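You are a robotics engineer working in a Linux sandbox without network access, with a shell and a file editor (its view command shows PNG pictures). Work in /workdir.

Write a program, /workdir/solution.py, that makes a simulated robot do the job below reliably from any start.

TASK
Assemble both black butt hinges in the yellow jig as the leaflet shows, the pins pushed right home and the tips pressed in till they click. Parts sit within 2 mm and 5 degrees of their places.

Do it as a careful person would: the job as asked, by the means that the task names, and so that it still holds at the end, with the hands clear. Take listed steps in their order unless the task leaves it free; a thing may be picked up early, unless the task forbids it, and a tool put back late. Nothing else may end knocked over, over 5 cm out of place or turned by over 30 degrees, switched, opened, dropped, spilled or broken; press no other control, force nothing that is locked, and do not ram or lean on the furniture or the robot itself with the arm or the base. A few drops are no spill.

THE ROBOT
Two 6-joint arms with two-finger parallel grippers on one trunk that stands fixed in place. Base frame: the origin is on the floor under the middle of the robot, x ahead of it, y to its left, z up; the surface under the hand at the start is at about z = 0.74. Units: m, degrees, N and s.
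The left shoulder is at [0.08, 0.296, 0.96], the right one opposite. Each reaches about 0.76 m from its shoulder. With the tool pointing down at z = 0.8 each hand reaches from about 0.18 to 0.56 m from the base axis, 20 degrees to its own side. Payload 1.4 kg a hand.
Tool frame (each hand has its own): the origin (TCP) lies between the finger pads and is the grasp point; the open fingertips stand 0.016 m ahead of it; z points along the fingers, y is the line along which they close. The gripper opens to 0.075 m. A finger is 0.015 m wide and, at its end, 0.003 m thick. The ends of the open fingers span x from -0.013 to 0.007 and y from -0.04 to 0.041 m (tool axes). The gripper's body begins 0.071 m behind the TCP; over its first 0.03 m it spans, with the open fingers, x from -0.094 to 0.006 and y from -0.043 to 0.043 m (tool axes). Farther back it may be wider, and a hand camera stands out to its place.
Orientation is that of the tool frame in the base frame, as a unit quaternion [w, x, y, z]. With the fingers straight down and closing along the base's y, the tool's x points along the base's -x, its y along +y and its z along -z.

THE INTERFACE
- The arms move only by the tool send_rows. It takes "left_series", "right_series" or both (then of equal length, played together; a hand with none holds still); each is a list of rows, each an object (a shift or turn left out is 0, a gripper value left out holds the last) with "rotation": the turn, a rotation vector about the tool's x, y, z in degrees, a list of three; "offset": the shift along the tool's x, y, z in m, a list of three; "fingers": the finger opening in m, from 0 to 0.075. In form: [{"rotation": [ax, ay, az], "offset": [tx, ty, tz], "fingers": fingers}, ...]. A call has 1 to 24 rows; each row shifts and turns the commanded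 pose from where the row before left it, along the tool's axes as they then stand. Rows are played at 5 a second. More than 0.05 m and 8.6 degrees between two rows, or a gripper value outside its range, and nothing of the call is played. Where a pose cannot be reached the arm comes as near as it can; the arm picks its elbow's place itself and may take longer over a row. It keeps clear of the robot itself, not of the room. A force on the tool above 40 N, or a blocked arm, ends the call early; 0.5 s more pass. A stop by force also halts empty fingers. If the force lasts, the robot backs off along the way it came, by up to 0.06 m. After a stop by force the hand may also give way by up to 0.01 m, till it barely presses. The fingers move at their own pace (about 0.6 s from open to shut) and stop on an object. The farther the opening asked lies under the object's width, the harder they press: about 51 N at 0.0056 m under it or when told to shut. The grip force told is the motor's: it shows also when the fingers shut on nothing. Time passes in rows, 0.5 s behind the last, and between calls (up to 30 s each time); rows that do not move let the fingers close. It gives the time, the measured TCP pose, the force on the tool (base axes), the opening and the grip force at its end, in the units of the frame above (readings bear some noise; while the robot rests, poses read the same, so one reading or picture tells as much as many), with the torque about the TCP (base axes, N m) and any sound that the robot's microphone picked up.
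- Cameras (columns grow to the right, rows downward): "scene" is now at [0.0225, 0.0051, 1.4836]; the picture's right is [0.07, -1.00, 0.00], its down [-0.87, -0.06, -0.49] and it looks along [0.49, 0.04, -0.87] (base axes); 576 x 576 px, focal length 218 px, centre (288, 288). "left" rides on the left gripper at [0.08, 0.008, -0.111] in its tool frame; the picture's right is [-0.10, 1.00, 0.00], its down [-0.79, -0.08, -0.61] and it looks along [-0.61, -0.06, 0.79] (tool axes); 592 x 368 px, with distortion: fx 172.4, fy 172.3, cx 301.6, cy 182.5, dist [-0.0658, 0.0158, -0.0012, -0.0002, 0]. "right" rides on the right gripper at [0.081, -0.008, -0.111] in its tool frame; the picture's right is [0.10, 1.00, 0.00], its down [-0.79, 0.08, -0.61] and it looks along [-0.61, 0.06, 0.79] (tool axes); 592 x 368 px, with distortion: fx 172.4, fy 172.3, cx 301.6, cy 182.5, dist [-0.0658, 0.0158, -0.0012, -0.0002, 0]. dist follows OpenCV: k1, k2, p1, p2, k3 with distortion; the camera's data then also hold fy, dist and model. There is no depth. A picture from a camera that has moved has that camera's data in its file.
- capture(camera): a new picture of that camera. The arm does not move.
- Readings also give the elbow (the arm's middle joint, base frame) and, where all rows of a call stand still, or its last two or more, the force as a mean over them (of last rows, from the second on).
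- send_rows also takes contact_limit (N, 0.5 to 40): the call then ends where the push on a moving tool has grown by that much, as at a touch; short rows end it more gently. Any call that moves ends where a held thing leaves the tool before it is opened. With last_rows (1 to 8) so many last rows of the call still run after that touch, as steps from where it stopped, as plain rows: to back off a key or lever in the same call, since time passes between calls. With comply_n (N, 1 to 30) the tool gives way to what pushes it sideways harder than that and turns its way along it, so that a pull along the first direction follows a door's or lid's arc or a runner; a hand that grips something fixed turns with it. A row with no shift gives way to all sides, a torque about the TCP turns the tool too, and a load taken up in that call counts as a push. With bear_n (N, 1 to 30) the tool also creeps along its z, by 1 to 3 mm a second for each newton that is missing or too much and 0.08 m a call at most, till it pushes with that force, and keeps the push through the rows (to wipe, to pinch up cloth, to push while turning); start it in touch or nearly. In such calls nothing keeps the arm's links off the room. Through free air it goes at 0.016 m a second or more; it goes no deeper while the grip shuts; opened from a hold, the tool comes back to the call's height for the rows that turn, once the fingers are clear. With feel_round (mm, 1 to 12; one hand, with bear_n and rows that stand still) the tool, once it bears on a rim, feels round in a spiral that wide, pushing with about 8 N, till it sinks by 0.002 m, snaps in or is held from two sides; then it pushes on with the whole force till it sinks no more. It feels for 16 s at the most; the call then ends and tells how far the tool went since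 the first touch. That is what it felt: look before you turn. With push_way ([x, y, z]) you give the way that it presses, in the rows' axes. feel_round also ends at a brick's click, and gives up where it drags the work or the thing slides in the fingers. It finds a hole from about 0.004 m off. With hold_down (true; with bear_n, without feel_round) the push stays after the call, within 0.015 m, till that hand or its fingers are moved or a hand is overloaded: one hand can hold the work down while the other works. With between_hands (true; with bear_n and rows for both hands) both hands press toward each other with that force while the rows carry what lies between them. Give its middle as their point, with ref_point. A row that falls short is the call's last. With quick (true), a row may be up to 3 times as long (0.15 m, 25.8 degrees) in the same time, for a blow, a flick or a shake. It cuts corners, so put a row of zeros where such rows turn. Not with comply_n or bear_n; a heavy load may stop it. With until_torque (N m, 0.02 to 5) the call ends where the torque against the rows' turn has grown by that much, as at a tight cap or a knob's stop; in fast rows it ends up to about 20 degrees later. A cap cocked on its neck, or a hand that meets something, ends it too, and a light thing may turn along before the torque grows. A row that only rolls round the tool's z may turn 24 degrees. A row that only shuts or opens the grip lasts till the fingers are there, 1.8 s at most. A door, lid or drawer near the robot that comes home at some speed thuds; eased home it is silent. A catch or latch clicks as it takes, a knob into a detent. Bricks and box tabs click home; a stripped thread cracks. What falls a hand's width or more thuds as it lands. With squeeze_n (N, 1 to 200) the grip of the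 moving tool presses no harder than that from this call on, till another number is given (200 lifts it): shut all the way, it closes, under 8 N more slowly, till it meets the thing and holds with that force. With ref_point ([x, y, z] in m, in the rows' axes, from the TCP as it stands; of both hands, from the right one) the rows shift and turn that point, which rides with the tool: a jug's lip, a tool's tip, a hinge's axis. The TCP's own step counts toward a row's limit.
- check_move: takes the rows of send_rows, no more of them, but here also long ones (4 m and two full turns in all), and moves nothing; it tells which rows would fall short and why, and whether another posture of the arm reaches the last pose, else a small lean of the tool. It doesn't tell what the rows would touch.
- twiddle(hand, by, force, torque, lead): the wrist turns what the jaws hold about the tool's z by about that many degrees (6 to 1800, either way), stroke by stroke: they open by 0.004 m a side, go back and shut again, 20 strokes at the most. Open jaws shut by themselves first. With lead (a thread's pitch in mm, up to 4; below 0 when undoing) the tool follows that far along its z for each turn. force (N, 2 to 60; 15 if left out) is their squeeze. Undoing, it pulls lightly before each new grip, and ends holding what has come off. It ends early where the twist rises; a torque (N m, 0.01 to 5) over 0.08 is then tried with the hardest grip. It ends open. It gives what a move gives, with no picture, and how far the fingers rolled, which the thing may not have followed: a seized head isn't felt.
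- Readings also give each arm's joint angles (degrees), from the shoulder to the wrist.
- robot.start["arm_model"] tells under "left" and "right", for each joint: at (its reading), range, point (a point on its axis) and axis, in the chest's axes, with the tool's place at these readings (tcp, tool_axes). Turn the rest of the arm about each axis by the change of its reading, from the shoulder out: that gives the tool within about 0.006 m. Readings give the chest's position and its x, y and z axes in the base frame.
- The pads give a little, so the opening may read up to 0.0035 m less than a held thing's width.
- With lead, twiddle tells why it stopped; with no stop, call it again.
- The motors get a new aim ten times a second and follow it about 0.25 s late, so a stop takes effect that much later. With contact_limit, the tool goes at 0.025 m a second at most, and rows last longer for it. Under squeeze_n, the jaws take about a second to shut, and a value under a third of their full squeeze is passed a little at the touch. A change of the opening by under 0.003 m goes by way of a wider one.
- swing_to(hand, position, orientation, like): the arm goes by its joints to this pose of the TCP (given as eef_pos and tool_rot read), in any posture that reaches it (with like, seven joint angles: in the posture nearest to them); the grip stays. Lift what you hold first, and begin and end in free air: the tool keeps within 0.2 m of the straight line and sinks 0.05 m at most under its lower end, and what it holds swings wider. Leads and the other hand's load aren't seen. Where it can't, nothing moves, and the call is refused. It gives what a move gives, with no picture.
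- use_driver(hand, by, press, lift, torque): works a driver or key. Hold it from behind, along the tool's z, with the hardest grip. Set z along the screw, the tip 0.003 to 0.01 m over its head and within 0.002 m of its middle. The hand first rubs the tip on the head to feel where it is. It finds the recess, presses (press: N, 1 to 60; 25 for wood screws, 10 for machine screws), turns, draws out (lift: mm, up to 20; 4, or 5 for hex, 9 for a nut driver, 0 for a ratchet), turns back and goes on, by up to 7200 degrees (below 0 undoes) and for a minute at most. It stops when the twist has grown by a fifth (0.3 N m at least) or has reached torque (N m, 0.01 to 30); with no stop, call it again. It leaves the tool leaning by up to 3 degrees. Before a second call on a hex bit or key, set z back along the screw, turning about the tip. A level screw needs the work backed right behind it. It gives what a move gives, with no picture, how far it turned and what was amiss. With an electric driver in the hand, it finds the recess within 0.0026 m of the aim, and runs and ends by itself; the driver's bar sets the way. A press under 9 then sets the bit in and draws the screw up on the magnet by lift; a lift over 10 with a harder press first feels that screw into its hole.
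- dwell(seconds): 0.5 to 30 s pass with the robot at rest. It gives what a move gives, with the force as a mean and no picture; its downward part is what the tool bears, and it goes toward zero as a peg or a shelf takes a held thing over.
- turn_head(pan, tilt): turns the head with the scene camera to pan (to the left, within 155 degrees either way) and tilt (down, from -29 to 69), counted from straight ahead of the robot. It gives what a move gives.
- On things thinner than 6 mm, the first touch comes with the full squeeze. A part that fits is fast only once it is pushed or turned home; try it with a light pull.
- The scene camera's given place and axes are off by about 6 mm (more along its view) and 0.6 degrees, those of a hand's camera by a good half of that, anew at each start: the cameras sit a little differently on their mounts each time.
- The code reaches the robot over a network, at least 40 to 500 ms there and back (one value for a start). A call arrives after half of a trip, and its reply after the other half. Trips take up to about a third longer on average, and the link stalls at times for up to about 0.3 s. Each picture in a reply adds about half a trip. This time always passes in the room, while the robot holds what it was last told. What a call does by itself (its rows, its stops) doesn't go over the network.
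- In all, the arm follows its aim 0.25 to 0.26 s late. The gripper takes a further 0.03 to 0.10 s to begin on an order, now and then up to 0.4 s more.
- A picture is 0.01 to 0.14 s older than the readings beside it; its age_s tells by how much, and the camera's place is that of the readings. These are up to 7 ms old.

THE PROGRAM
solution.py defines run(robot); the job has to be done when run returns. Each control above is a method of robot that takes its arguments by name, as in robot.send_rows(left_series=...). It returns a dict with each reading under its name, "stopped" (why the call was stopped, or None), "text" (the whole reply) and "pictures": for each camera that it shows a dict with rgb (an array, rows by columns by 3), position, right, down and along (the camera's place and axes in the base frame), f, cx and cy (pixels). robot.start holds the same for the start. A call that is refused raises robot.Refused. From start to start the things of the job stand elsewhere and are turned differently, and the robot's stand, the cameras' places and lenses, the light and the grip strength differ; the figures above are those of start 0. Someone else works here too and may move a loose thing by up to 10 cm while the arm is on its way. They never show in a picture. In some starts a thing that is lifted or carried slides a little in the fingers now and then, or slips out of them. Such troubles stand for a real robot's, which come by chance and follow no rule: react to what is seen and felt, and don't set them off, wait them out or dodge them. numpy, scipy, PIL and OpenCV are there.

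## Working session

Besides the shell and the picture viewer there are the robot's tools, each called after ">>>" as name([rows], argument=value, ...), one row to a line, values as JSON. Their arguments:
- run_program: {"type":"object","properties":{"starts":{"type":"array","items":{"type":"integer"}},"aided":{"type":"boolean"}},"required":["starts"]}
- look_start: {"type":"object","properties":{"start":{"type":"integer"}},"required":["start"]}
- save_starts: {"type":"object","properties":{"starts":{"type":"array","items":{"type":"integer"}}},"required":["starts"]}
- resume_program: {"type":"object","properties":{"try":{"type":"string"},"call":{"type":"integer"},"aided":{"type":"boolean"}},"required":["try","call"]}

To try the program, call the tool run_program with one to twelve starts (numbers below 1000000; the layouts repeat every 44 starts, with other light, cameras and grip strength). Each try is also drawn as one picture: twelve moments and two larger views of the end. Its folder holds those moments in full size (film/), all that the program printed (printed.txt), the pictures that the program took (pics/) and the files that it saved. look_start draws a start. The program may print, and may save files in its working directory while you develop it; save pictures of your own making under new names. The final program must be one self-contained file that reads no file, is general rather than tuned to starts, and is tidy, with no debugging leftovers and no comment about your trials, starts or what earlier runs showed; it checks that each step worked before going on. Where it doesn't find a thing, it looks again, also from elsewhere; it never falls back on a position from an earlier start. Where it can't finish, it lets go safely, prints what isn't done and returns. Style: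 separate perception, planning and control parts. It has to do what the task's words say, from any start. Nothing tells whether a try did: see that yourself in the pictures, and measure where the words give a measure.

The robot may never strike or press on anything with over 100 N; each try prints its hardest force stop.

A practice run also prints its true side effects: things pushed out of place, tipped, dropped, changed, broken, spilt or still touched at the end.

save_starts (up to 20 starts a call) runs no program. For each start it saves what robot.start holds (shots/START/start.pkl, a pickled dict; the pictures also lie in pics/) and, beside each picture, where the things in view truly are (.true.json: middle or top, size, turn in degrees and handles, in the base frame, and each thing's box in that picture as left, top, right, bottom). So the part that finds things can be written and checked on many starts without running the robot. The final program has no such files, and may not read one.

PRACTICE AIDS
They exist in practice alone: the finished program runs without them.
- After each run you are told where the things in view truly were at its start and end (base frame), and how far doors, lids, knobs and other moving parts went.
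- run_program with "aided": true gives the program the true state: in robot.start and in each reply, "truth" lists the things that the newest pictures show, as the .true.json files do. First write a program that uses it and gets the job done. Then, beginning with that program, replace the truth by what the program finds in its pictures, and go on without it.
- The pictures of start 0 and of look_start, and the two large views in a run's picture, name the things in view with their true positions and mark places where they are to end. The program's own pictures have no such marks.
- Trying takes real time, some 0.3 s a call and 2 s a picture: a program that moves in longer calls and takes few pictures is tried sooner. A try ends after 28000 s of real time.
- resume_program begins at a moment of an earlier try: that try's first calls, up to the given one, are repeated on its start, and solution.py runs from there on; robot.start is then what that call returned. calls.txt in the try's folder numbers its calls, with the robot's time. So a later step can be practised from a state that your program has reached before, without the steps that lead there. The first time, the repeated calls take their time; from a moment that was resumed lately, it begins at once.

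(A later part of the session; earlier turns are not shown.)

```bash
cd /workdir; cat src/e_plan.py src/f_control.py
```

```text
# ======================================================================================
# Planning: the arm's kinematics and its errors
# ======================================================================================

FOLDED_ELBOW = 146 * DEG     # bent much more, the arm meets the robot's trunk


class Kinematics:
    """The six moving joints of one arm, from the robot's own arm model."""

    def __init__(self, start, side):
        model = start["arm_model"][side]
        self.moving = [i for i, (low, high) in enumerate(model["range"]) if high > low]
        chest = pose(start["chest position"], np.array(start["chest axes"]).T)
        self.home = np.radians(model["at"])[self.moving]
        self.limits = np.radians(model["range"])[self.moving]
        self.points = apply(chest, np.array(model["point"])[self.moving])
        self.axes = unit(np.array(model["axis"])[self.moving]) @ chest[:3, :3].T
        self.tool = chest @ pose(model["tcp"], Rotation.from_matrix(np.array(model["tool_axes"]).T).as_matrix())
        self.wrist = apply(inverse(self.tool), self.points[3])      # in the tool frame
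        self.wrist_error = np.zeros(3)                              # how far it truly lies from where it is read

    def forward(self, angles):
        """The tool's pose, and its twist for each joint's turn."""
        turn, shift = np.eye(3), np.zeros(3)
        axes, points = np.empty((6, 3)), np.empty((6, 3))
        for i in range(6):
            axes[i], points[i] = turn @ self.axes[i], turn @ self.points[i] + shift
            turn = turn @ rot(self.axes[i] * (angles[i] - self.home[i]))
            shift = points[i] - turn @ self.points[i]
        tool = pose(shift, turn) @ self.tool
        return tool, np.vstack([np.cross(axes, tool[:3, 3] - points).T, axes.T])

    def solve(self, goal, angles):
        """Joint angles for a pose, sought from the given ones; None where it is out of reach."""
        scale = np.array([1, 1, 1, 0.2, 0.2, 0.2])
        for _ in range(25):
            tool, jacobian = self.forward(angles)
            miss = np.r_[goal[:3, 3] - tool[:3, 3], cv2.Rodrigues(goal[:3, :3] @ tool[:3, :3].T)[0].ravel()] * scale
            if np.linalg.norm(miss) < 3e-5:
                return angles
            jacobian = jacobian * scale[:, None]
            step = np.linalg.solve(jacobian.T @ jacobian + 2e-5 * np.eye(6), jacobian.T @ miss)
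            angles = np.clip(angles + step * min(1, 0.4 / np.abs(step).max()), *self.limits.T)
        return None

    def strain(self, goal):
        """Zero for a true pose in easy reach, one or more near a joint's end, infinite out of reach."""
        angles = self.solve(shifted(goal, -self.wrist_error), np.radians([0, 35, 80, 45, 90, 0]))
        if angles is None:
            return np.inf
        room = np.minimum(angles - self.limits[:, 0], self.limits[:, 1] - angles)
        room[2] = angles[2] - self.limits[2, 0]
        lacking = np.r_[np.radians([16, 16, 65, 16, 16, 14]) - room, angles[2] - FOLDED_ELBOW]
        return float(np.sum(np.maximum(lacking / np.radians([8, 8, 14, 8, 8, 6, 4]), 0) ** 2))


class ArmError:
    """Learns from the pictures how the true tool pose differs from the reading (a Gaussian process).

    The difference is a sum of joint offsets, the joints' play, an error common to the whole
    table, and a rest that changes slowly with the posture.
    """

    OFFSETS = np.radians([1.2, 1.2, 1.2, 2.0, 2.0, 3.0])
    PLAY = np.radians([0.2, 0.1, 0.1, 0.15, 0.25, 0.3])
    COMMON = spread(np.array([7, 7, 2]), np.array([0.3, 0.3, 1.0])) ** 2
    REST = spread(3, 0.7) ** 2

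    def __init__(self, kinematics):
        self.kinematics, self.states, self.errors, self.noises = kinematics, [], [], []
        self.precision = np.zeros((0, 0))

    def state(self, angles, travel):
        return angles, travel, self.kinematics.forward(angles)[1]

    def kernel(self, a, b):
        joints = self.OFFSETS ** 2 + self.PLAY ** 2 * np.exp(-np.abs(a[1] - b[1]) / (0.5 * DEG))
        near = np.exp(-0.5 * np.sum((a[0] - b[0]) ** 2) / (25 * DEG) ** 2)
        return (a[2] * joints) @ b[2].T + self.COMMON + near * self.REST

    def learn(self, angles, travel, error, covariance):
        self.states.append(self.state(angles, travel))
        self.errors.append(error)
        self.noises.append(covariance + spread(0.1, 0.05) ** 2)
        self.precision = np.linalg.inv(np.block([[self.kernel(a, b) + (noise if a is b else 0) for b in self.states]
                                                 for a, noise in zip(self.states, self.noises)]))

    def predict(self, angles, travel):
        """The expected error and its covariance."""
        here = self.state(angles, travel)
        if not self.states:
            return np.zeros(6), self.kernel(here, here)
        cross = np.hstack([self.kernel(here, state) for state in self.states])
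        gain = cross @ self.precision
        return gain @ np.concatenate(self.errors), self.kernel(here, here) - gain @ cross.T


# ======================================================================================
# Planning: grips and viewpoints
# ======================================================================================

DOWN = np.diag([-1.0, 1.0, -1.0])
CAMERA = np.array([80, 0, -111]) * MM       # about where a hand's camera sits, in the tool frame
LEANS = np.arange(0, 51, 5) * DEG
SLANTS = np.arange(0, 41, 5) * DEG


def astride(side, lean, slant):
    """The tool's axes for fingers that close across a hinge's axis, with the camera outward.

    The fingers lean away from the robot, about that axis, and slant toward the robot's middle;
    both lengthen the reach.
    """
    return rot(-lean * Y) @ rot(-side * slant * X) @ rot(-side * np.pi / 2 * Z) @ DOWN


def grip_on(side, along, depth, lean, slant):
    """The tool's pose in a part's axes: the pads meet the axis at y = along and reach depth beyond it."""
    axes = astride(side, 0, slant)
    pad = (FINGER_OUTLINE * [1, 0, 1] @ axes.T)[:, 1:]
    lowest = np.argmin(pad[:, 1])
    level = pad[lowest, 1] + depth
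    ends = [np.interp(level, edge[:, 1], edge[:, 0]) for edge in (pad[lowest::-1], pad[lowest:])]
    return pose(axes=rot(-lean * Y)) @ pose((0, along - np.mean(ends), -level), axes)


def handles(name, side):
    """Where a part can be held, best first: the place along its axis, and the greatest depth."""
    if name in LEAVES:
        return [(side * k * KNUCKLE_PITCH, 5.5 * MM) for k in ((0, 2, -2) if name == LEAF3 else (1, -1))]
    return np.array([(-8, 9), (-7.5, 4.5)] if name == PIN else [(11.5, 9), (9.5, 4.5)]) * MM


def grip_for(name, side, handle, lean, slant):
    """Leaves are held by a knuckle, as deep as the plate allows; pins and tips by the head."""
    along, depth = handle
    if name in LEAVES:
        rise = np.sin(lean) * (1 if name == LEAF3 else -1)
        room = KNUCKLE_RADIUS - PLATE_THICKNESS + min(KNUCKLE_RADIUS * rise, (KNUCKLE_RADIUS + 2.8 * MM) * rise)
        depth = min(room / np.cos(lean), depth)
    return grip_on(side, along, depth, lean, slant)


STRADDLE = 22 * MM          # the fingers' opening on the way to and from a part
HAND_POINTS = np.concatenate([zoom(solid.corners.reshape(2, 2, 2, 3), (5, 3, 1, 1), order=1).reshape(-1, 3) for solid in
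                              hand_shape(STRADDLE) + [box((55, 105), (-25, 25), (-135, -90), HIDDEN)]])


def has_room(tool, obstacles):
    points = apply(tool, HAND_POINTS)
    return points[:, 2].min() > TABLE_Z and all(body.distances(points).min() > -0.7 * MM for body in obstacles)


def tipped(seat, angle):
    """A two-knuckle leaf's pose with its outer edge on the seat and its knuckles raised."""
    edge = apply(seat, SHAPES[LEAF2][0].corners.min(axis=0))
    return shifted(turned_about(seat, edge, -angle * seat[:3, 1]), PLATE_THICKNESS * np.sin(angle) * seat[:3, 0])


def transfer_cost(name, slant, first, second):
    """How awkward it is to take a part with one lean and to bring it with another."""
    turn, cost = second - first, (first ** 2 + second ** 2) / (60 * DEG) ** 2
    if name == LEAF3:
        return np.inf if turn else cost + (slant / (45 * DEG)) ** 2 + ((first - 12 * DEG) / (28 * DEG)) ** 4
    if name == LEAF2:
        return np.inf if turn < 0 else (cost + (slant / (35 * DEG)) ** 2 + (max(first, 0) / (9 * DEG)) ** 4
                                        + (turn / (16 * DEG)) ** 2)
    return cost + ((slant - 28 * DEG) / (20 * DEG)) ** 2


def plan_transfer(kinematics, sides, part, seat, obstacles):
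    """The grip for taking a part, and the part's pose for bringing it to a seat; None where there is none.

    A pin or tip may be turned about its axis on the way, and a two-knuckle leaf may arrive
    tipped, where the seat needs a greater lean than the grip can have.
    """
    leans = np.arange(-16, 50, 4) * DEG
    for side in sides:
        for handle in handles(part.name, side):
            plans = []
            for slant in SLANTS:
                grips = [grip_for(part.name, side, handle, lean, slant) for lean in leans]
                taking = [kinematics.strain(part.pose @ grip) for grip in grips]
                bringing = [kinematics.strain(seat @ grip) for grip in grips]
                for first, second in itertools.product(range(len(leans)), repeat=2):
                    cost = taking[first] + bringing[second] + transfer_cost(part.name, slant, leans[first], leans[second])
                    if cost < 12:
                        plans.append((cost, grips[first], leans[second] - leans[first]))
            for _, grip, turn in sorted(plans, key=lambda plan: plan[0]):
                arrival = tipped(seat, turn) if part.name == LEAF2 else seat @ pose(axes=rot(-turn * Y))
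                if has_room(part.pose @ grip, obstacles) and has_room(arrival @ grip, obstacles):
                    return grip, arrival
    return None


def easiest(kinematics, choices):
    """Of (cost, pose) pairs, the pose with the least cost and strain together."""
    cost, tool = min(((cost + kinematics.strain(tool), tool) for cost, tool in choices), key=lambda pair: pair[0],
                     default=(np.inf, None))
    if cost > 12:
        raise Trouble("a place is out of the arm's reach")
    return tool


def viewpoint(kinematics, side, point, distance, wide=False):
    """A tool pose from which the hand's camera looks down on a point, as steeply as the reach allows.

    The camera stands beside the hand, and sees the hinges end on; for a wide view it may also
    stand on the robot's side of the hand, and then sees far to the left and right.
    """
    bearing = rot(np.arctan2(*(point - kinematics.points[0])[1::-1]) * Z)
    stances = [(1.8 * wide + (aside / (60 * DEG)) ** 2, astride(side, lean, 0), -side * np.tan(aside))
               for lean in np.arange(0, 66, 5) * DEG for aside in np.array([0, 15, 30, 42]) * DEG if aside <= lean]
    stances += [(0, rot(-lean * Y) @ DOWN, 0) for lean in LEANS if wide]
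    choices = []
    for cost, axes, aside in stances:
        ray = bearing @ axes @ unit((-0.2, aside, 1))
        choices.append((cost + (np.arccos(-ray[2]) / (30 * DEG)) ** 2,
                        pose(point - distance * ray, bearing @ axes) @ pose(-CAMERA)))
    return easiest(kinematics, choices)


def plan_push(kinematics, side, seat):
    """The tool's pose with the fingers' slanted edges against a head that is home, and where they touch."""
    def against(lean, slant):
        upper, lower = FINGER_OUTLINE[:2] * [1, 0, 1] @ astride(side, 0, slant).T
        touch = lower + (upper - lower) * 5 * MM / (upper - lower)[2]
        return seat @ pose(axes=rot(-lean * Y)) @ pose(side * HEAD_LENGTH * Y - touch, astride(side, 0, slant))

    tool = easiest(kinematics, (((lean / (45 * DEG)) ** 2 + ((slant - 32 * DEG) / (15 * DEG)) ** 2, against(lean, slant))
                                for lean, slant in itertools.product(LEANS, SLANTS[3:])))
    return tool, apply(inverse(tool) @ seat, side * HEAD_LENGTH * Y)


# ======================================================================================
# Control: one arm
# ======================================================================================

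OPEN = 0.075
JOINT_STIFFNESS = np.array([80, 80, 80, 10, 10, 10])      # N m per radian


class Arm:
    """Moves are given in true poses; the arm turns them into commands for its soft joints."""

    def __init__(self, robot, name):
        self.robot, self.name, self.side = robot, name, 1 if name == "left" else -1
        self.kinematics = Kinematics(robot.start, name)
        self.error = ArmError(self.kinematics)
        self.angles, self.travel = self.kinematics.home, np.zeros(6)
        self.note(robot.start)
        self.command = self.reading
        self.lead = np.zeros(6)     # how far the command lies from the reading in free air
        self.mount = None           # the camera's pose in the tool frame
        self.held = None            # the part in the fingers
        self.hold = None            # its pose in the tool frame
        self.clicks = 0             # how many snaps were heard during this arm's moves

    def note(self, reply):
        w, x, y, z = reply[f"{self.name}_tool_rot"]
        self.reading = pose(reply[f"{self.name}_eef_pos"], Rotation.from_quat([x, y, z, w]).as_matrix())
        angles = np.radians(reply[f"{self.name}_joint angles"])[self.kinematics.moving]
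        self.travel = self.travel + np.abs(angles - self.angles)
        self.angles, self.reply = angles, reply
        self.gap = reply[f"{self.name}_finger_gap"]
        self.force = np.array(reply[f"{self.name}_force"])

    @property
    def tool(self):
        """The best guess of the true tool pose."""
        return twisted(self.reading, self.error.predict(self.angles, self.travel)[0])

    def learn(self, tool, covariance):
        """Takes in where a picture shows the tool to be."""
        self.error.learn(self.angles, self.travel, twist_between(self.reading, tool), covariance)
        self.kinematics.wrist_error = apply(tool - self.reading, self.kinematics.wrist)

    def reading_at(self, goal):
        """What the arm would read at a true pose."""
        reading, angles = twisted(goal, twist_between(self.tool, self.reading)), self.angles
        for _ in range(2):
            angles = self.kinematics.solve(reading, angles)
            if angles is None:
                raise Trouble(f"a pose is out of the {self.name} arm's reach")
            travel = self.travel + np.abs(angles - self.angles)
            reading = twisted(goal, -self.error.predict(angles, travel)[0])
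        return reading

    def call(self, control, **arguments):
        try:
            self.note(getattr(self.robot, control)(**arguments))
        except self.robot.Refused as refusal:
            self.command = twisted(self.reading, self.lead)
            raise Trouble(f"the {self.name} arm refused a move: {refusal}") from refusal
        self.clicks += any(sound in str(self.reply.get("heard")) for sound in ("snap", "click"))
        if stop := self.reply["stopped"] or ("out of reach" in self.reply["text"] and "fell short of a pose"):
            self.command = self.reading
            raise (Blocked if "blocked" in stop else Trouble)(f"the {self.name} arm {stop}")

    def capture(self):
        return Picture(self.robot.capture(camera=self.name)["pictures"][self.name])

    def swing(self, goal):
        x, y, z, w = Rotation.from_matrix(goal[:3, :3]).as_quat()
        self.call("swing_to", hand=self.name, position=goal[:3, 3].tolist(), orientation=[float(v) for v in (w, x, y, z)])
        self.command = goal

    def play(self, commands, step=25 * MM, fingers=None):
        """Leads the command along straight lines, by at most step a row; a long way ends slowly."""
        rows = []
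        for command in commands:
            twist = twist_between(self.command, command)
            count = int(max(np.linalg.norm(twist[:3]) / step, np.linalg.norm(twist[3:]) / (7 * DEG))) + 1
            ease = [0.55, 0.3, 0.15] if step > 10 * MM and count > 1 else [1]
            for share in [1] * (count - 1) + ease:
                following = twisted(self.command, twist * share / count)
                change, self.command = inverse(self.command) @ following, following
                rows.append({"offset": change[:3, 3].tolist(), "rotation": (rot_vector(change[:3, :3]) / DEG).tolist()})
        if fingers is not None:
            rows[0]["fingers"] = float(fingers)
        for first in range(0, len(rows), 24):
            self.call("send_rows", **{f"{self.name}_series": rows[first:first + 24]})

    def move(self, *goals, **options):
        """Goes through true poses."""
        self.play([twisted(self.reading_at(goal), self.lead) for goal in goals], **options)

    def settle(self, goal, within=1.0, tries=5, point=(0, 0, 0)):
        """Corrects the command till a point of the tool rests within so many mm of its true goal."""
        for _ in range(tries):
            lead = twist_between(self.reading, self.command)
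            if np.linalg.norm((lead - self.lead)[:3]) > 32 * MM:
                self.play([twisted(self.reading, self.lead)], step=5 * MM)
                raise Trouble(f"something is in the {self.name} hand's way")
            tool = self.tool
            miss = twist_between(tool, goal)
            if (np.all(np.abs(apply(goal, point) - apply(tool, point)) < np.multiply(within, MM))
                    and np.abs(miss[3:]).max() < max(np.min(within), 0.8) * DEG):
                self.lead = (self.lead + lead) / 2
                return True
            self.play([twisted(self.command, 0.7 * miss)], step=5 * MM)
        return False

    def reach(self, goal, within=1.0, tries=5, point=(0, 0, 0), **options):
        self.move(goal, **options)
        return self.settle(goal, within, tries, point)

    def fingers(self, gap):
        self.play([self.command], fingers=gap)

    def short(self, goal, way):
        """How far the tool still has to go along a way."""
        return (goal[:3, 3] - self.tool[:3, 3]) @ way

    def feed(self, goal, way, till, slack, steer):
        """Follows a line to till short of its goal; False where the tool falls behind by the slack."""
        lag = 0.0
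        while (short := self.short(goal, way)) > till:
            stride = min(slack / 3, short - till + 1.5 * MM)
            aside = twist_between(self.tool, shifted(goal, -short * way))
            self.play([twisted(self.command, steer * aside + np.r_[stride * way, 0, 0, 0])], step=3 * MM)
            lag += stride - (short - self.short(goal, way))
            if lag > slack:
                return False
        return True

    def loaded(self, force, point):
        """The command at which the joints exert that much more force at a point of the tool."""
        tool, jacobian = self.kinematics.forward(self.angles)
        torques = jacobian.T @ np.r_[force, np.cross(tool[:3, :3] @ point, force)]
        angles = self.kinematics.solve(self.command, self.angles)
        if angles is None:
            raise Trouble(f"the {self.name} arm cannot push any harder there")
        before, after = (self.kinematics.forward(angles + share * torques / JOINT_STIFFNESS)[0] for share in (0, 1))
        return twisted(self.command, twist_between(before, after))

    def press(self, goal, way, point, force, rock=0.0):
        """Raises the push step by step till a force or a click, and takes it back; False where nothing held against it."""
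        commands, met, clicks = [self.command], True, self.clicks
        try:
            while met and 3 * len(commands) <= force and self.clicks == clicks:
                commands.append(self.loaded(3 * way, point))
                self.play(commands[-1:], step=5 * MM)
                met = self.short(goal, way) > -(9 + 1.5 * len(commands)) * MM
            if met and rock and self.clicks == clicks:
                across = np.cross(way, Z)
                self.play([shifted(commands[-1], rock * side) for side in (-Z, Z, 2 * across, -2 * across, 0 * Z)],
                          step=3 * MM)
            self.play(commands[-2::-1], step=8 * MM)
        except Blocked:
            self.play(commands[:1], step=3 * MM)
        return met

    def sway(self, goal, way, across):
        """Slides what bears on an edge a little to either side; True once it has sunk past the edge."""
        start, short = self.command, self.short(goal, way)
        for side in np.array([1, -1]) * np.copysign(1, self.short(goal, across)):
            for _ in range(14):
                if self.short(goal, side * across) < -5 * MM or self.short(goal, way) < short - 1.5 * MM:
                    break
                self.play([self.loaded(0.8 * side * across + 0.1 * way, np.zeros(3))], step=2 * MM)
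        self.play([start], step=4 * MM)
        return self.short(goal, way) < short - 1.5 * MM
```

```bash
cd /workdir; sed -n 1,290p src/g_job.py
```

```text
# ======================================================================================
# The job: what lies where
# ======================================================================================

ORDER = (LEAF3, LEAF2, PIN, TIP)
ATTEMPTS = 7
CLEAR_Z = TABLE_Z + 52 * MM         # nothing on the table but the leaflet stands this high
PUSHES = {PIN: 9, TIP: 15}          # N that bring a head home


class Hinge:
    """A nest of the jig, the parts that were put in, and the names of those found to sit well."""

    def __init__(self, label, place):
        self.label, self.place, self.parts, self.checked = label, place, {}, set()

    def seat(self, name):
        """Where a part belongs; all go by the three-knuckle leaf as it lies."""
        if name == LEAF3:
            return self.place
        along = {LEAF2: 0, PIN: -HINGE_HALF_LENGTH, TIP: HINGE_HALF_LENGTH}[name]
        return self.parts[LEAF3].pose @ pose(along * Y)

    def bodies(self):
        return [*self.parts.values(), *([body_of(SHADE, self.place)] if LEAF2 in self.parts else [])]


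class Bench:
    """What is known of the table, kept up to date from the pictures."""

    def __init__(self, fixtures):
        self.fixtures, self.loose = fixtures, []
        self.lost = {}              # for a kind of part, where one of them went astray
        self.taken_from = None      # where the last part was picked up
        self.hinges = [Hinge(label, fixtures[JIG].pose @ pose(nest)) for label, nest in zip(("far", "near"), NESTS)]
        self.leaflet = Body("leaflet", LEAFLET_SPACE, fixtures[JIG].pose)

    def scene(self):
        return [*self.fixtures.values(), *self.loose, *(body for hinge in self.hinges for body in hinge.bodies())]

    def obstacles(self, part):
        return [self.leaflet, *(body for body in self.scene() if body is not part)]

    def slots(self, name):
        return [self.fixtures[HOLDERS[name]].pose @ pose(np.array(slot) * MM) for slot in SLOTS[name]]

    def open_seats(self, name):
        """The poses in which a leaf may have come to lie in a nest."""
        seats = [hinge.place for hinge in self.hinges if name in LEAVES and name not in hinge.parts]
        return seats + [tipped(seat, 19 * DEG) for seat in seats if name == LEAF2]

    def in_slot(self, part):
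        return any(np.abs(part.corners() - part.at(slot).corners()).max() < 6 * MM for slot in self.slots(part.name))

    def free_slot(self, part, near):
        """A slot with no other part in it; of two, the one near a point."""
        def crowding(slot):
            centre = part.at(slot).centre()
            room = min([np.linalg.norm(centre - other.centre()) for other in self.loose if other is not part] + [0.04])
            return 0.1 * np.linalg.norm(centre - near) - room

        return min(self.slots(part.name), key=crowding)

    def give_up(self, hinge, name):
        """A part is not in its place after all, and has to be looked for."""
        self.lost[name] = hinge.parts.pop(name).centre()
        hinge.checked.discard(name)

    def look(self, arm, spot, unknowns=(), firm=False):
        """Takes a picture, and finds in it the tool's true pose, the held part's and those of the unknowns.

        The fixture nearest to the spot tells where the camera is; where that is very much in
        doubt, the others help. With firm, the hold is taken as known.
        """
        picture, tool = arm.capture(), arm.tool
        root = np.linalg.cholesky(arm.error.predict(arm.angles, arm.travel)[1] + spread(0.7, 0.4) ** 2)
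        anchor = min(self.fixtures.values(), key=lambda body: body.distances(spot[None])[0])
        held = [arm.held] if arm.held else []
        scene = [body for body in self.scene() if np.linalg.norm(body.pose[:3, 3] - tool[:3, 3]) < 0.45] + held
        hand, views = Body("hand", hand_shape(arm.gap, 1.0), tool), []
        for doubt in (1, 2, 3.5):
            moving = [copy.copy(unknown) for unknown in unknowns]
            for part in held:
                part.pose = tool @ arm.hold
                moving.append(Unknown(part, np.zeros((6, 6)), held=True) if firm else in_hand(part, tool, doubt))
            view = View(picture, Unknown(hand.at(tool), doubt * root), arm.mount, scene, moving)
            wide = doubt * np.linalg.norm(root[:3]) > 10 * MM
            agreement = view.register([body for body in self.fixtures.values() if body is anchor or wide and body in scene])
            view.fit([anchor])
            agreement = max(agreement, view.support(anchor))
            holding = view.support(arm.held) if held and not firm else 1
            if agreement > 0.35:
                views.append((2 * agreement + holding - 0.05 * doubt - 0.01 * np.sum((doubt * view.carrier.steps) ** 2), view))
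            if agreement > 0.55 and holding > 0.65:
                break
        if not views:
            raise Trouble(f"the {anchor.name} is not where the {arm.name} camera should see it")
        view = max(views, key=lambda pair: pair[0])[1]
        view.update()
        tool = view.carrier.body.pose
        arm.learn(tool, view.covariance)
        if held and view.support(arm.held) > 0.4:
            arm.hold = inverse(tool) @ arm.held.pose
        return view

    def survey(self, arm, name, spot):
        """Looks down on a spot, renews the list of the loose parts around it, and gives those of that kind.

        Where a part is out of its slot, a second picture from the side settles at which height it lies.
        """
        names = LEAVES if name in LEAVES else (name,)
        spot = np.array([min(spot[0], self.fixtures[JIG].pose[0, 3] + 60 * MM), spot[1], TABLE_Z + 22 * MM])
        above = viewpoint(arm.kinematics, arm.side, spot, 0.22, wide=True)
        travel(arm, above, fingers=OPEN)
        self.loose = [part for part in self.loose
                      if part.name not in names or np.abs(part.centre() - spot).max() > 0.22]
        expected = [body_of(kind, place) for kind in names for place in self.slots(kind) + self.open_seats(kind)
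                    if np.abs(place[:3, 3] - spot).max() < 0.22]
        paint = SHAPES[name][0].paint
        search = PartSearch(self.look(arm, spot), paint)
        candidates = [(merit, part) for merit, part in search.candidates(names, spot, expected)
                      if self.leaflet.distances(part.centre()[None])[0] > -20 * MM]
        found = search.best(candidates)
        if strays := [part for part in found if not self.in_slot(part)]:
            aside = 70 * MM * unit(strays[0].pose[:3, 0] * [1, 1, 0])
            places = [shifted(above, sign * aside) for sign in (-1, 1)]
            travel(arm, easiest(arm.kinematics, [(0, place) for place in places if has_room(place, [self.leaflet])]))
            second = PartSearch(self.look(arm, spot), paint)
            found = search.best([(merit + 1.5 * second.merit(part, 0.6, 1), part) for merit, part in candidates])
        self.loose += found
        return [part for part in found if part.name == name]


def raised(arm, tool):
    """The pose lifted, where needed, till the fingers and what they hold clear all on the table."""
    points = apply(tool, np.concatenate([solid.corners for solid in hand_shape(arm.gap)[:4]]))
    if arm.held:
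        points = np.r_[points, arm.held.at(tool @ arm.hold).corners()]
    return shifted(tool, max(CLEAR_Z - points[:, 2].min(), 0) * Z)


def travel(arm, goal, **options):
    """Goes up, then across to over the goal."""
    above = raised(arm, arm.tool)
    if above[2, 3] > arm.tool[2, 3] + 4 * MM:
        arm.reach(above, within=5, step=12 * MM)
    arm.reach(raised(arm, goal), within=4, **options)


def backed(tool, distance):
    return tool @ pose(-distance * Z)


# ======================================================================================
# The job: finding, taking and putting down
# ======================================================================================

def sightings(bench, arm, name):
    """Yields loose parts of a kind, looking from one spot after another; one that went astray comes first."""
    holder, jig = (bench.fixtures[kind].pose[:3, 3] for kind in (HOLDERS[name], JIG))
    around = np.array([(0, 0, 0), (-0.03, 0.09, 0), (-0.03, -0.09, 0), (-0.12, 0, 0), (0.08, 0, 0)])
    left = sum(name not in hinge.parts for hinge in bench.hinges)
    spots = [(spot, False) for spot in (*(holder + around), (holder + jig) / 2, jig)]
    if name in bench.lost:
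        spots = [(spot, True) for spot in bench.lost[name] + around] + spots
    for spot, strays_only in spots:
        try:
            parts = bench.survey(arm, name, spot)
        except Trouble as trouble:
            print(f"{name}: {trouble}")
            continue
        if strays_only and len(parts) < left:
            parts = [part for part in parts if not bench.in_slot(part)]
        yield from sorted(parts, key=lambda part: (bench.in_slot(part), np.linalg.norm(part.centre() - jig)))


def fetch(bench, arm, name, seat):
    """Takes a part for a seat, and gives the grip and the pose in which the part is to arrive.

    A part that cannot be gripped as the seat needs is first laid in a slot of its holder.
    """
    for _ in range(3):
        for part in sightings(bench, arm, name):
            obstacles, slot = bench.obstacles(part), bench.free_slot(part, part.centre())
            if plan := plan_transfer(arm.kinematics, [arm.side], part, seat, obstacles):
                take(bench, arm, part, plan[0])
                return plan
            if plan := plan_transfer(arm.kinematics, [arm.side, -arm.side], part, slot, obstacles):
                take(bench, arm, part, plan[0])
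                put_down(bench, arm, plan[1])
                break
            print(f"{name}: no grip reaches the one at {part.centre().round(3)}")
        else:
            break
    raise Trouble(f"no {name} can be taken")


def take(bench, arm, part, grip):
    """Grips a loose part and lifts it."""
    spot = bench.lost[part.name] = bench.taken_from = part.centre()
    travel(arm, backed(part.pose @ grip, 22 * MM), fingers=STRADDLE)
    for distance, slack, within in ((22, 3.0, 2.0), (4, 1.0, 1.3), (0, 1.0, (1.5, 1.2, 0.6))):
        if bench.look(arm, spot, [lying(part, slack, slack)]).support(part) < 0.3:
            raise Trouble(f"the {part.name} is not where it was")
        arm.reach(backed(part.pose @ grip, distance * MM), within, tries=6, step=8 * MM)
    arm.fingers(0.0)
    if not 8 * MM < arm.gap < 15 * MM:
        raise Trouble(f"the fingers did not close on the {part.name}")
    hold = inverse(arm.tool) @ part.pose
    hold[1, 3] = 0
    hold[:3, :3] = rot(np.cross(hold[:3, 1], unit(hold[:3, 1] * [1, 0, 1]))) @ hold[:3, :3]
    bench.loose.remove(part)
    del bench.lost[part.name]
    arm.held, arm.hold = part, hold
    arm.reach(raised(arm, arm.tool), within=5, step=10 * MM)
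    bench.look(arm, spot)


def let_go(arm):
    """Opens the fingers and draws them back along their own length."""
    arm.held = None
    arm.fingers(STRADDLE)
    arm.reach(backed(arm.tool, 22 * MM), within=4, step=8 * MM)


def put_down(bench, arm, place):
    """Lays the held part in a slot of its holder."""
    for height in (30 * MM, 10 * MM):
        travel(arm, shifted(place, height * Z) @ inverse(arm.hold))
        bench.look(arm, place[:3, 3])
        arm.reach(shifted(place, 10 * MM * Z) @ inverse(arm.hold), step=8 * MM)
    arm.feed(place @ inverse(arm.hold), -Z, 0.5 * MM, 12 * MM, 0.4)
    arm.held.pose = place
    bench.loose.append(arm.held)
    let_go(arm)


def free_hand(bench, arm):
    """After a trouble: puts back what the hand still holds, or notes where it was lost."""
    try:
        if arm.held and arm.gap > 1.5 * MM:
            put_down(bench, arm, bench.free_slot(arm.held, bench.taken_from))
    except Trouble as trouble:
        print(f"putting back: {trouble}")
    try:
        if arm.held:
            bench.lost[arm.held.name] = arm.held.at(arm.tool @ arm.hold).centre()
            if arm.gap > 1.5 * MM:
                arm.feed(shifted(arm.tool, (TABLE_Z - arm.tool[2, 3]) * Z), -Z, 20 * MM, 15 * MM, 0.2)
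        let_go(arm)
    except Trouble as trouble:
        print(f"letting go: {trouble}")
    arm.held = None


# ======================================================================================
# The job: putting the parts in
# ======================================================================================

LEAF_OFFSETS = [(0, 0, 0), (0, 1.2, 0), (0, -1.2, 0), (-1.2, 0, 0), (1.2, 0, 0)]
BORE_OFFSETS = [(0, 0, 0), (0, 0, 0), (0, 0, -1.5), (0, 0, 1.5), (1.3, 0, 0), (-1.3, 0, 0)]


def sight(bench, arm, spot, firm=False):
    """Finds how the held part now lies in the fingers, and the fingers before the jig."""
    view, part = bench.look(arm, spot, firm=firm), arm.held
    if view.support(part) < 0.35 and part.name in LEAVES:
        raise Trouble(f"the {part.name} has shifted in the fingers")
    if part.name == PIN:
        tool = view.carrier.body.pose
        arm.hold = inverse(tool) @ with_point_seen(view.picture, part, tool[:3, 1])


def approaches(bench, arm, arrival, way, clear, offsets, point=(0, 0, 0)):
    """Lines the held part up, clear short of its arrival, once for each offset; yields the tool's goal."""
    def tool_for(aim, short):
        return shifted(aim, -short * way) @ inverse(arm.hold)

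    spot = arrival[:3, 3]
    firm = arm.held.name == TIP     # low over the yellow jig, a tip's own outline is too faint to go by
    for offset in offsets:
        aim = shifted(arrival, np.array(offset) * MM)
        travel(arm, tool_for(aim, clear + 8 * MM))
        sight(bench, arm, spot)
        arm.reach(tool_for(aim, clear + 5 * MM), within=1.5, step=6 * MM)
        sight(bench, arm, spot, firm)
        arm.reach(tool_for(aim, clear + 1 * MM), within=1 + np.abs(way), step=4 * MM)
        for _ in range(3):
```

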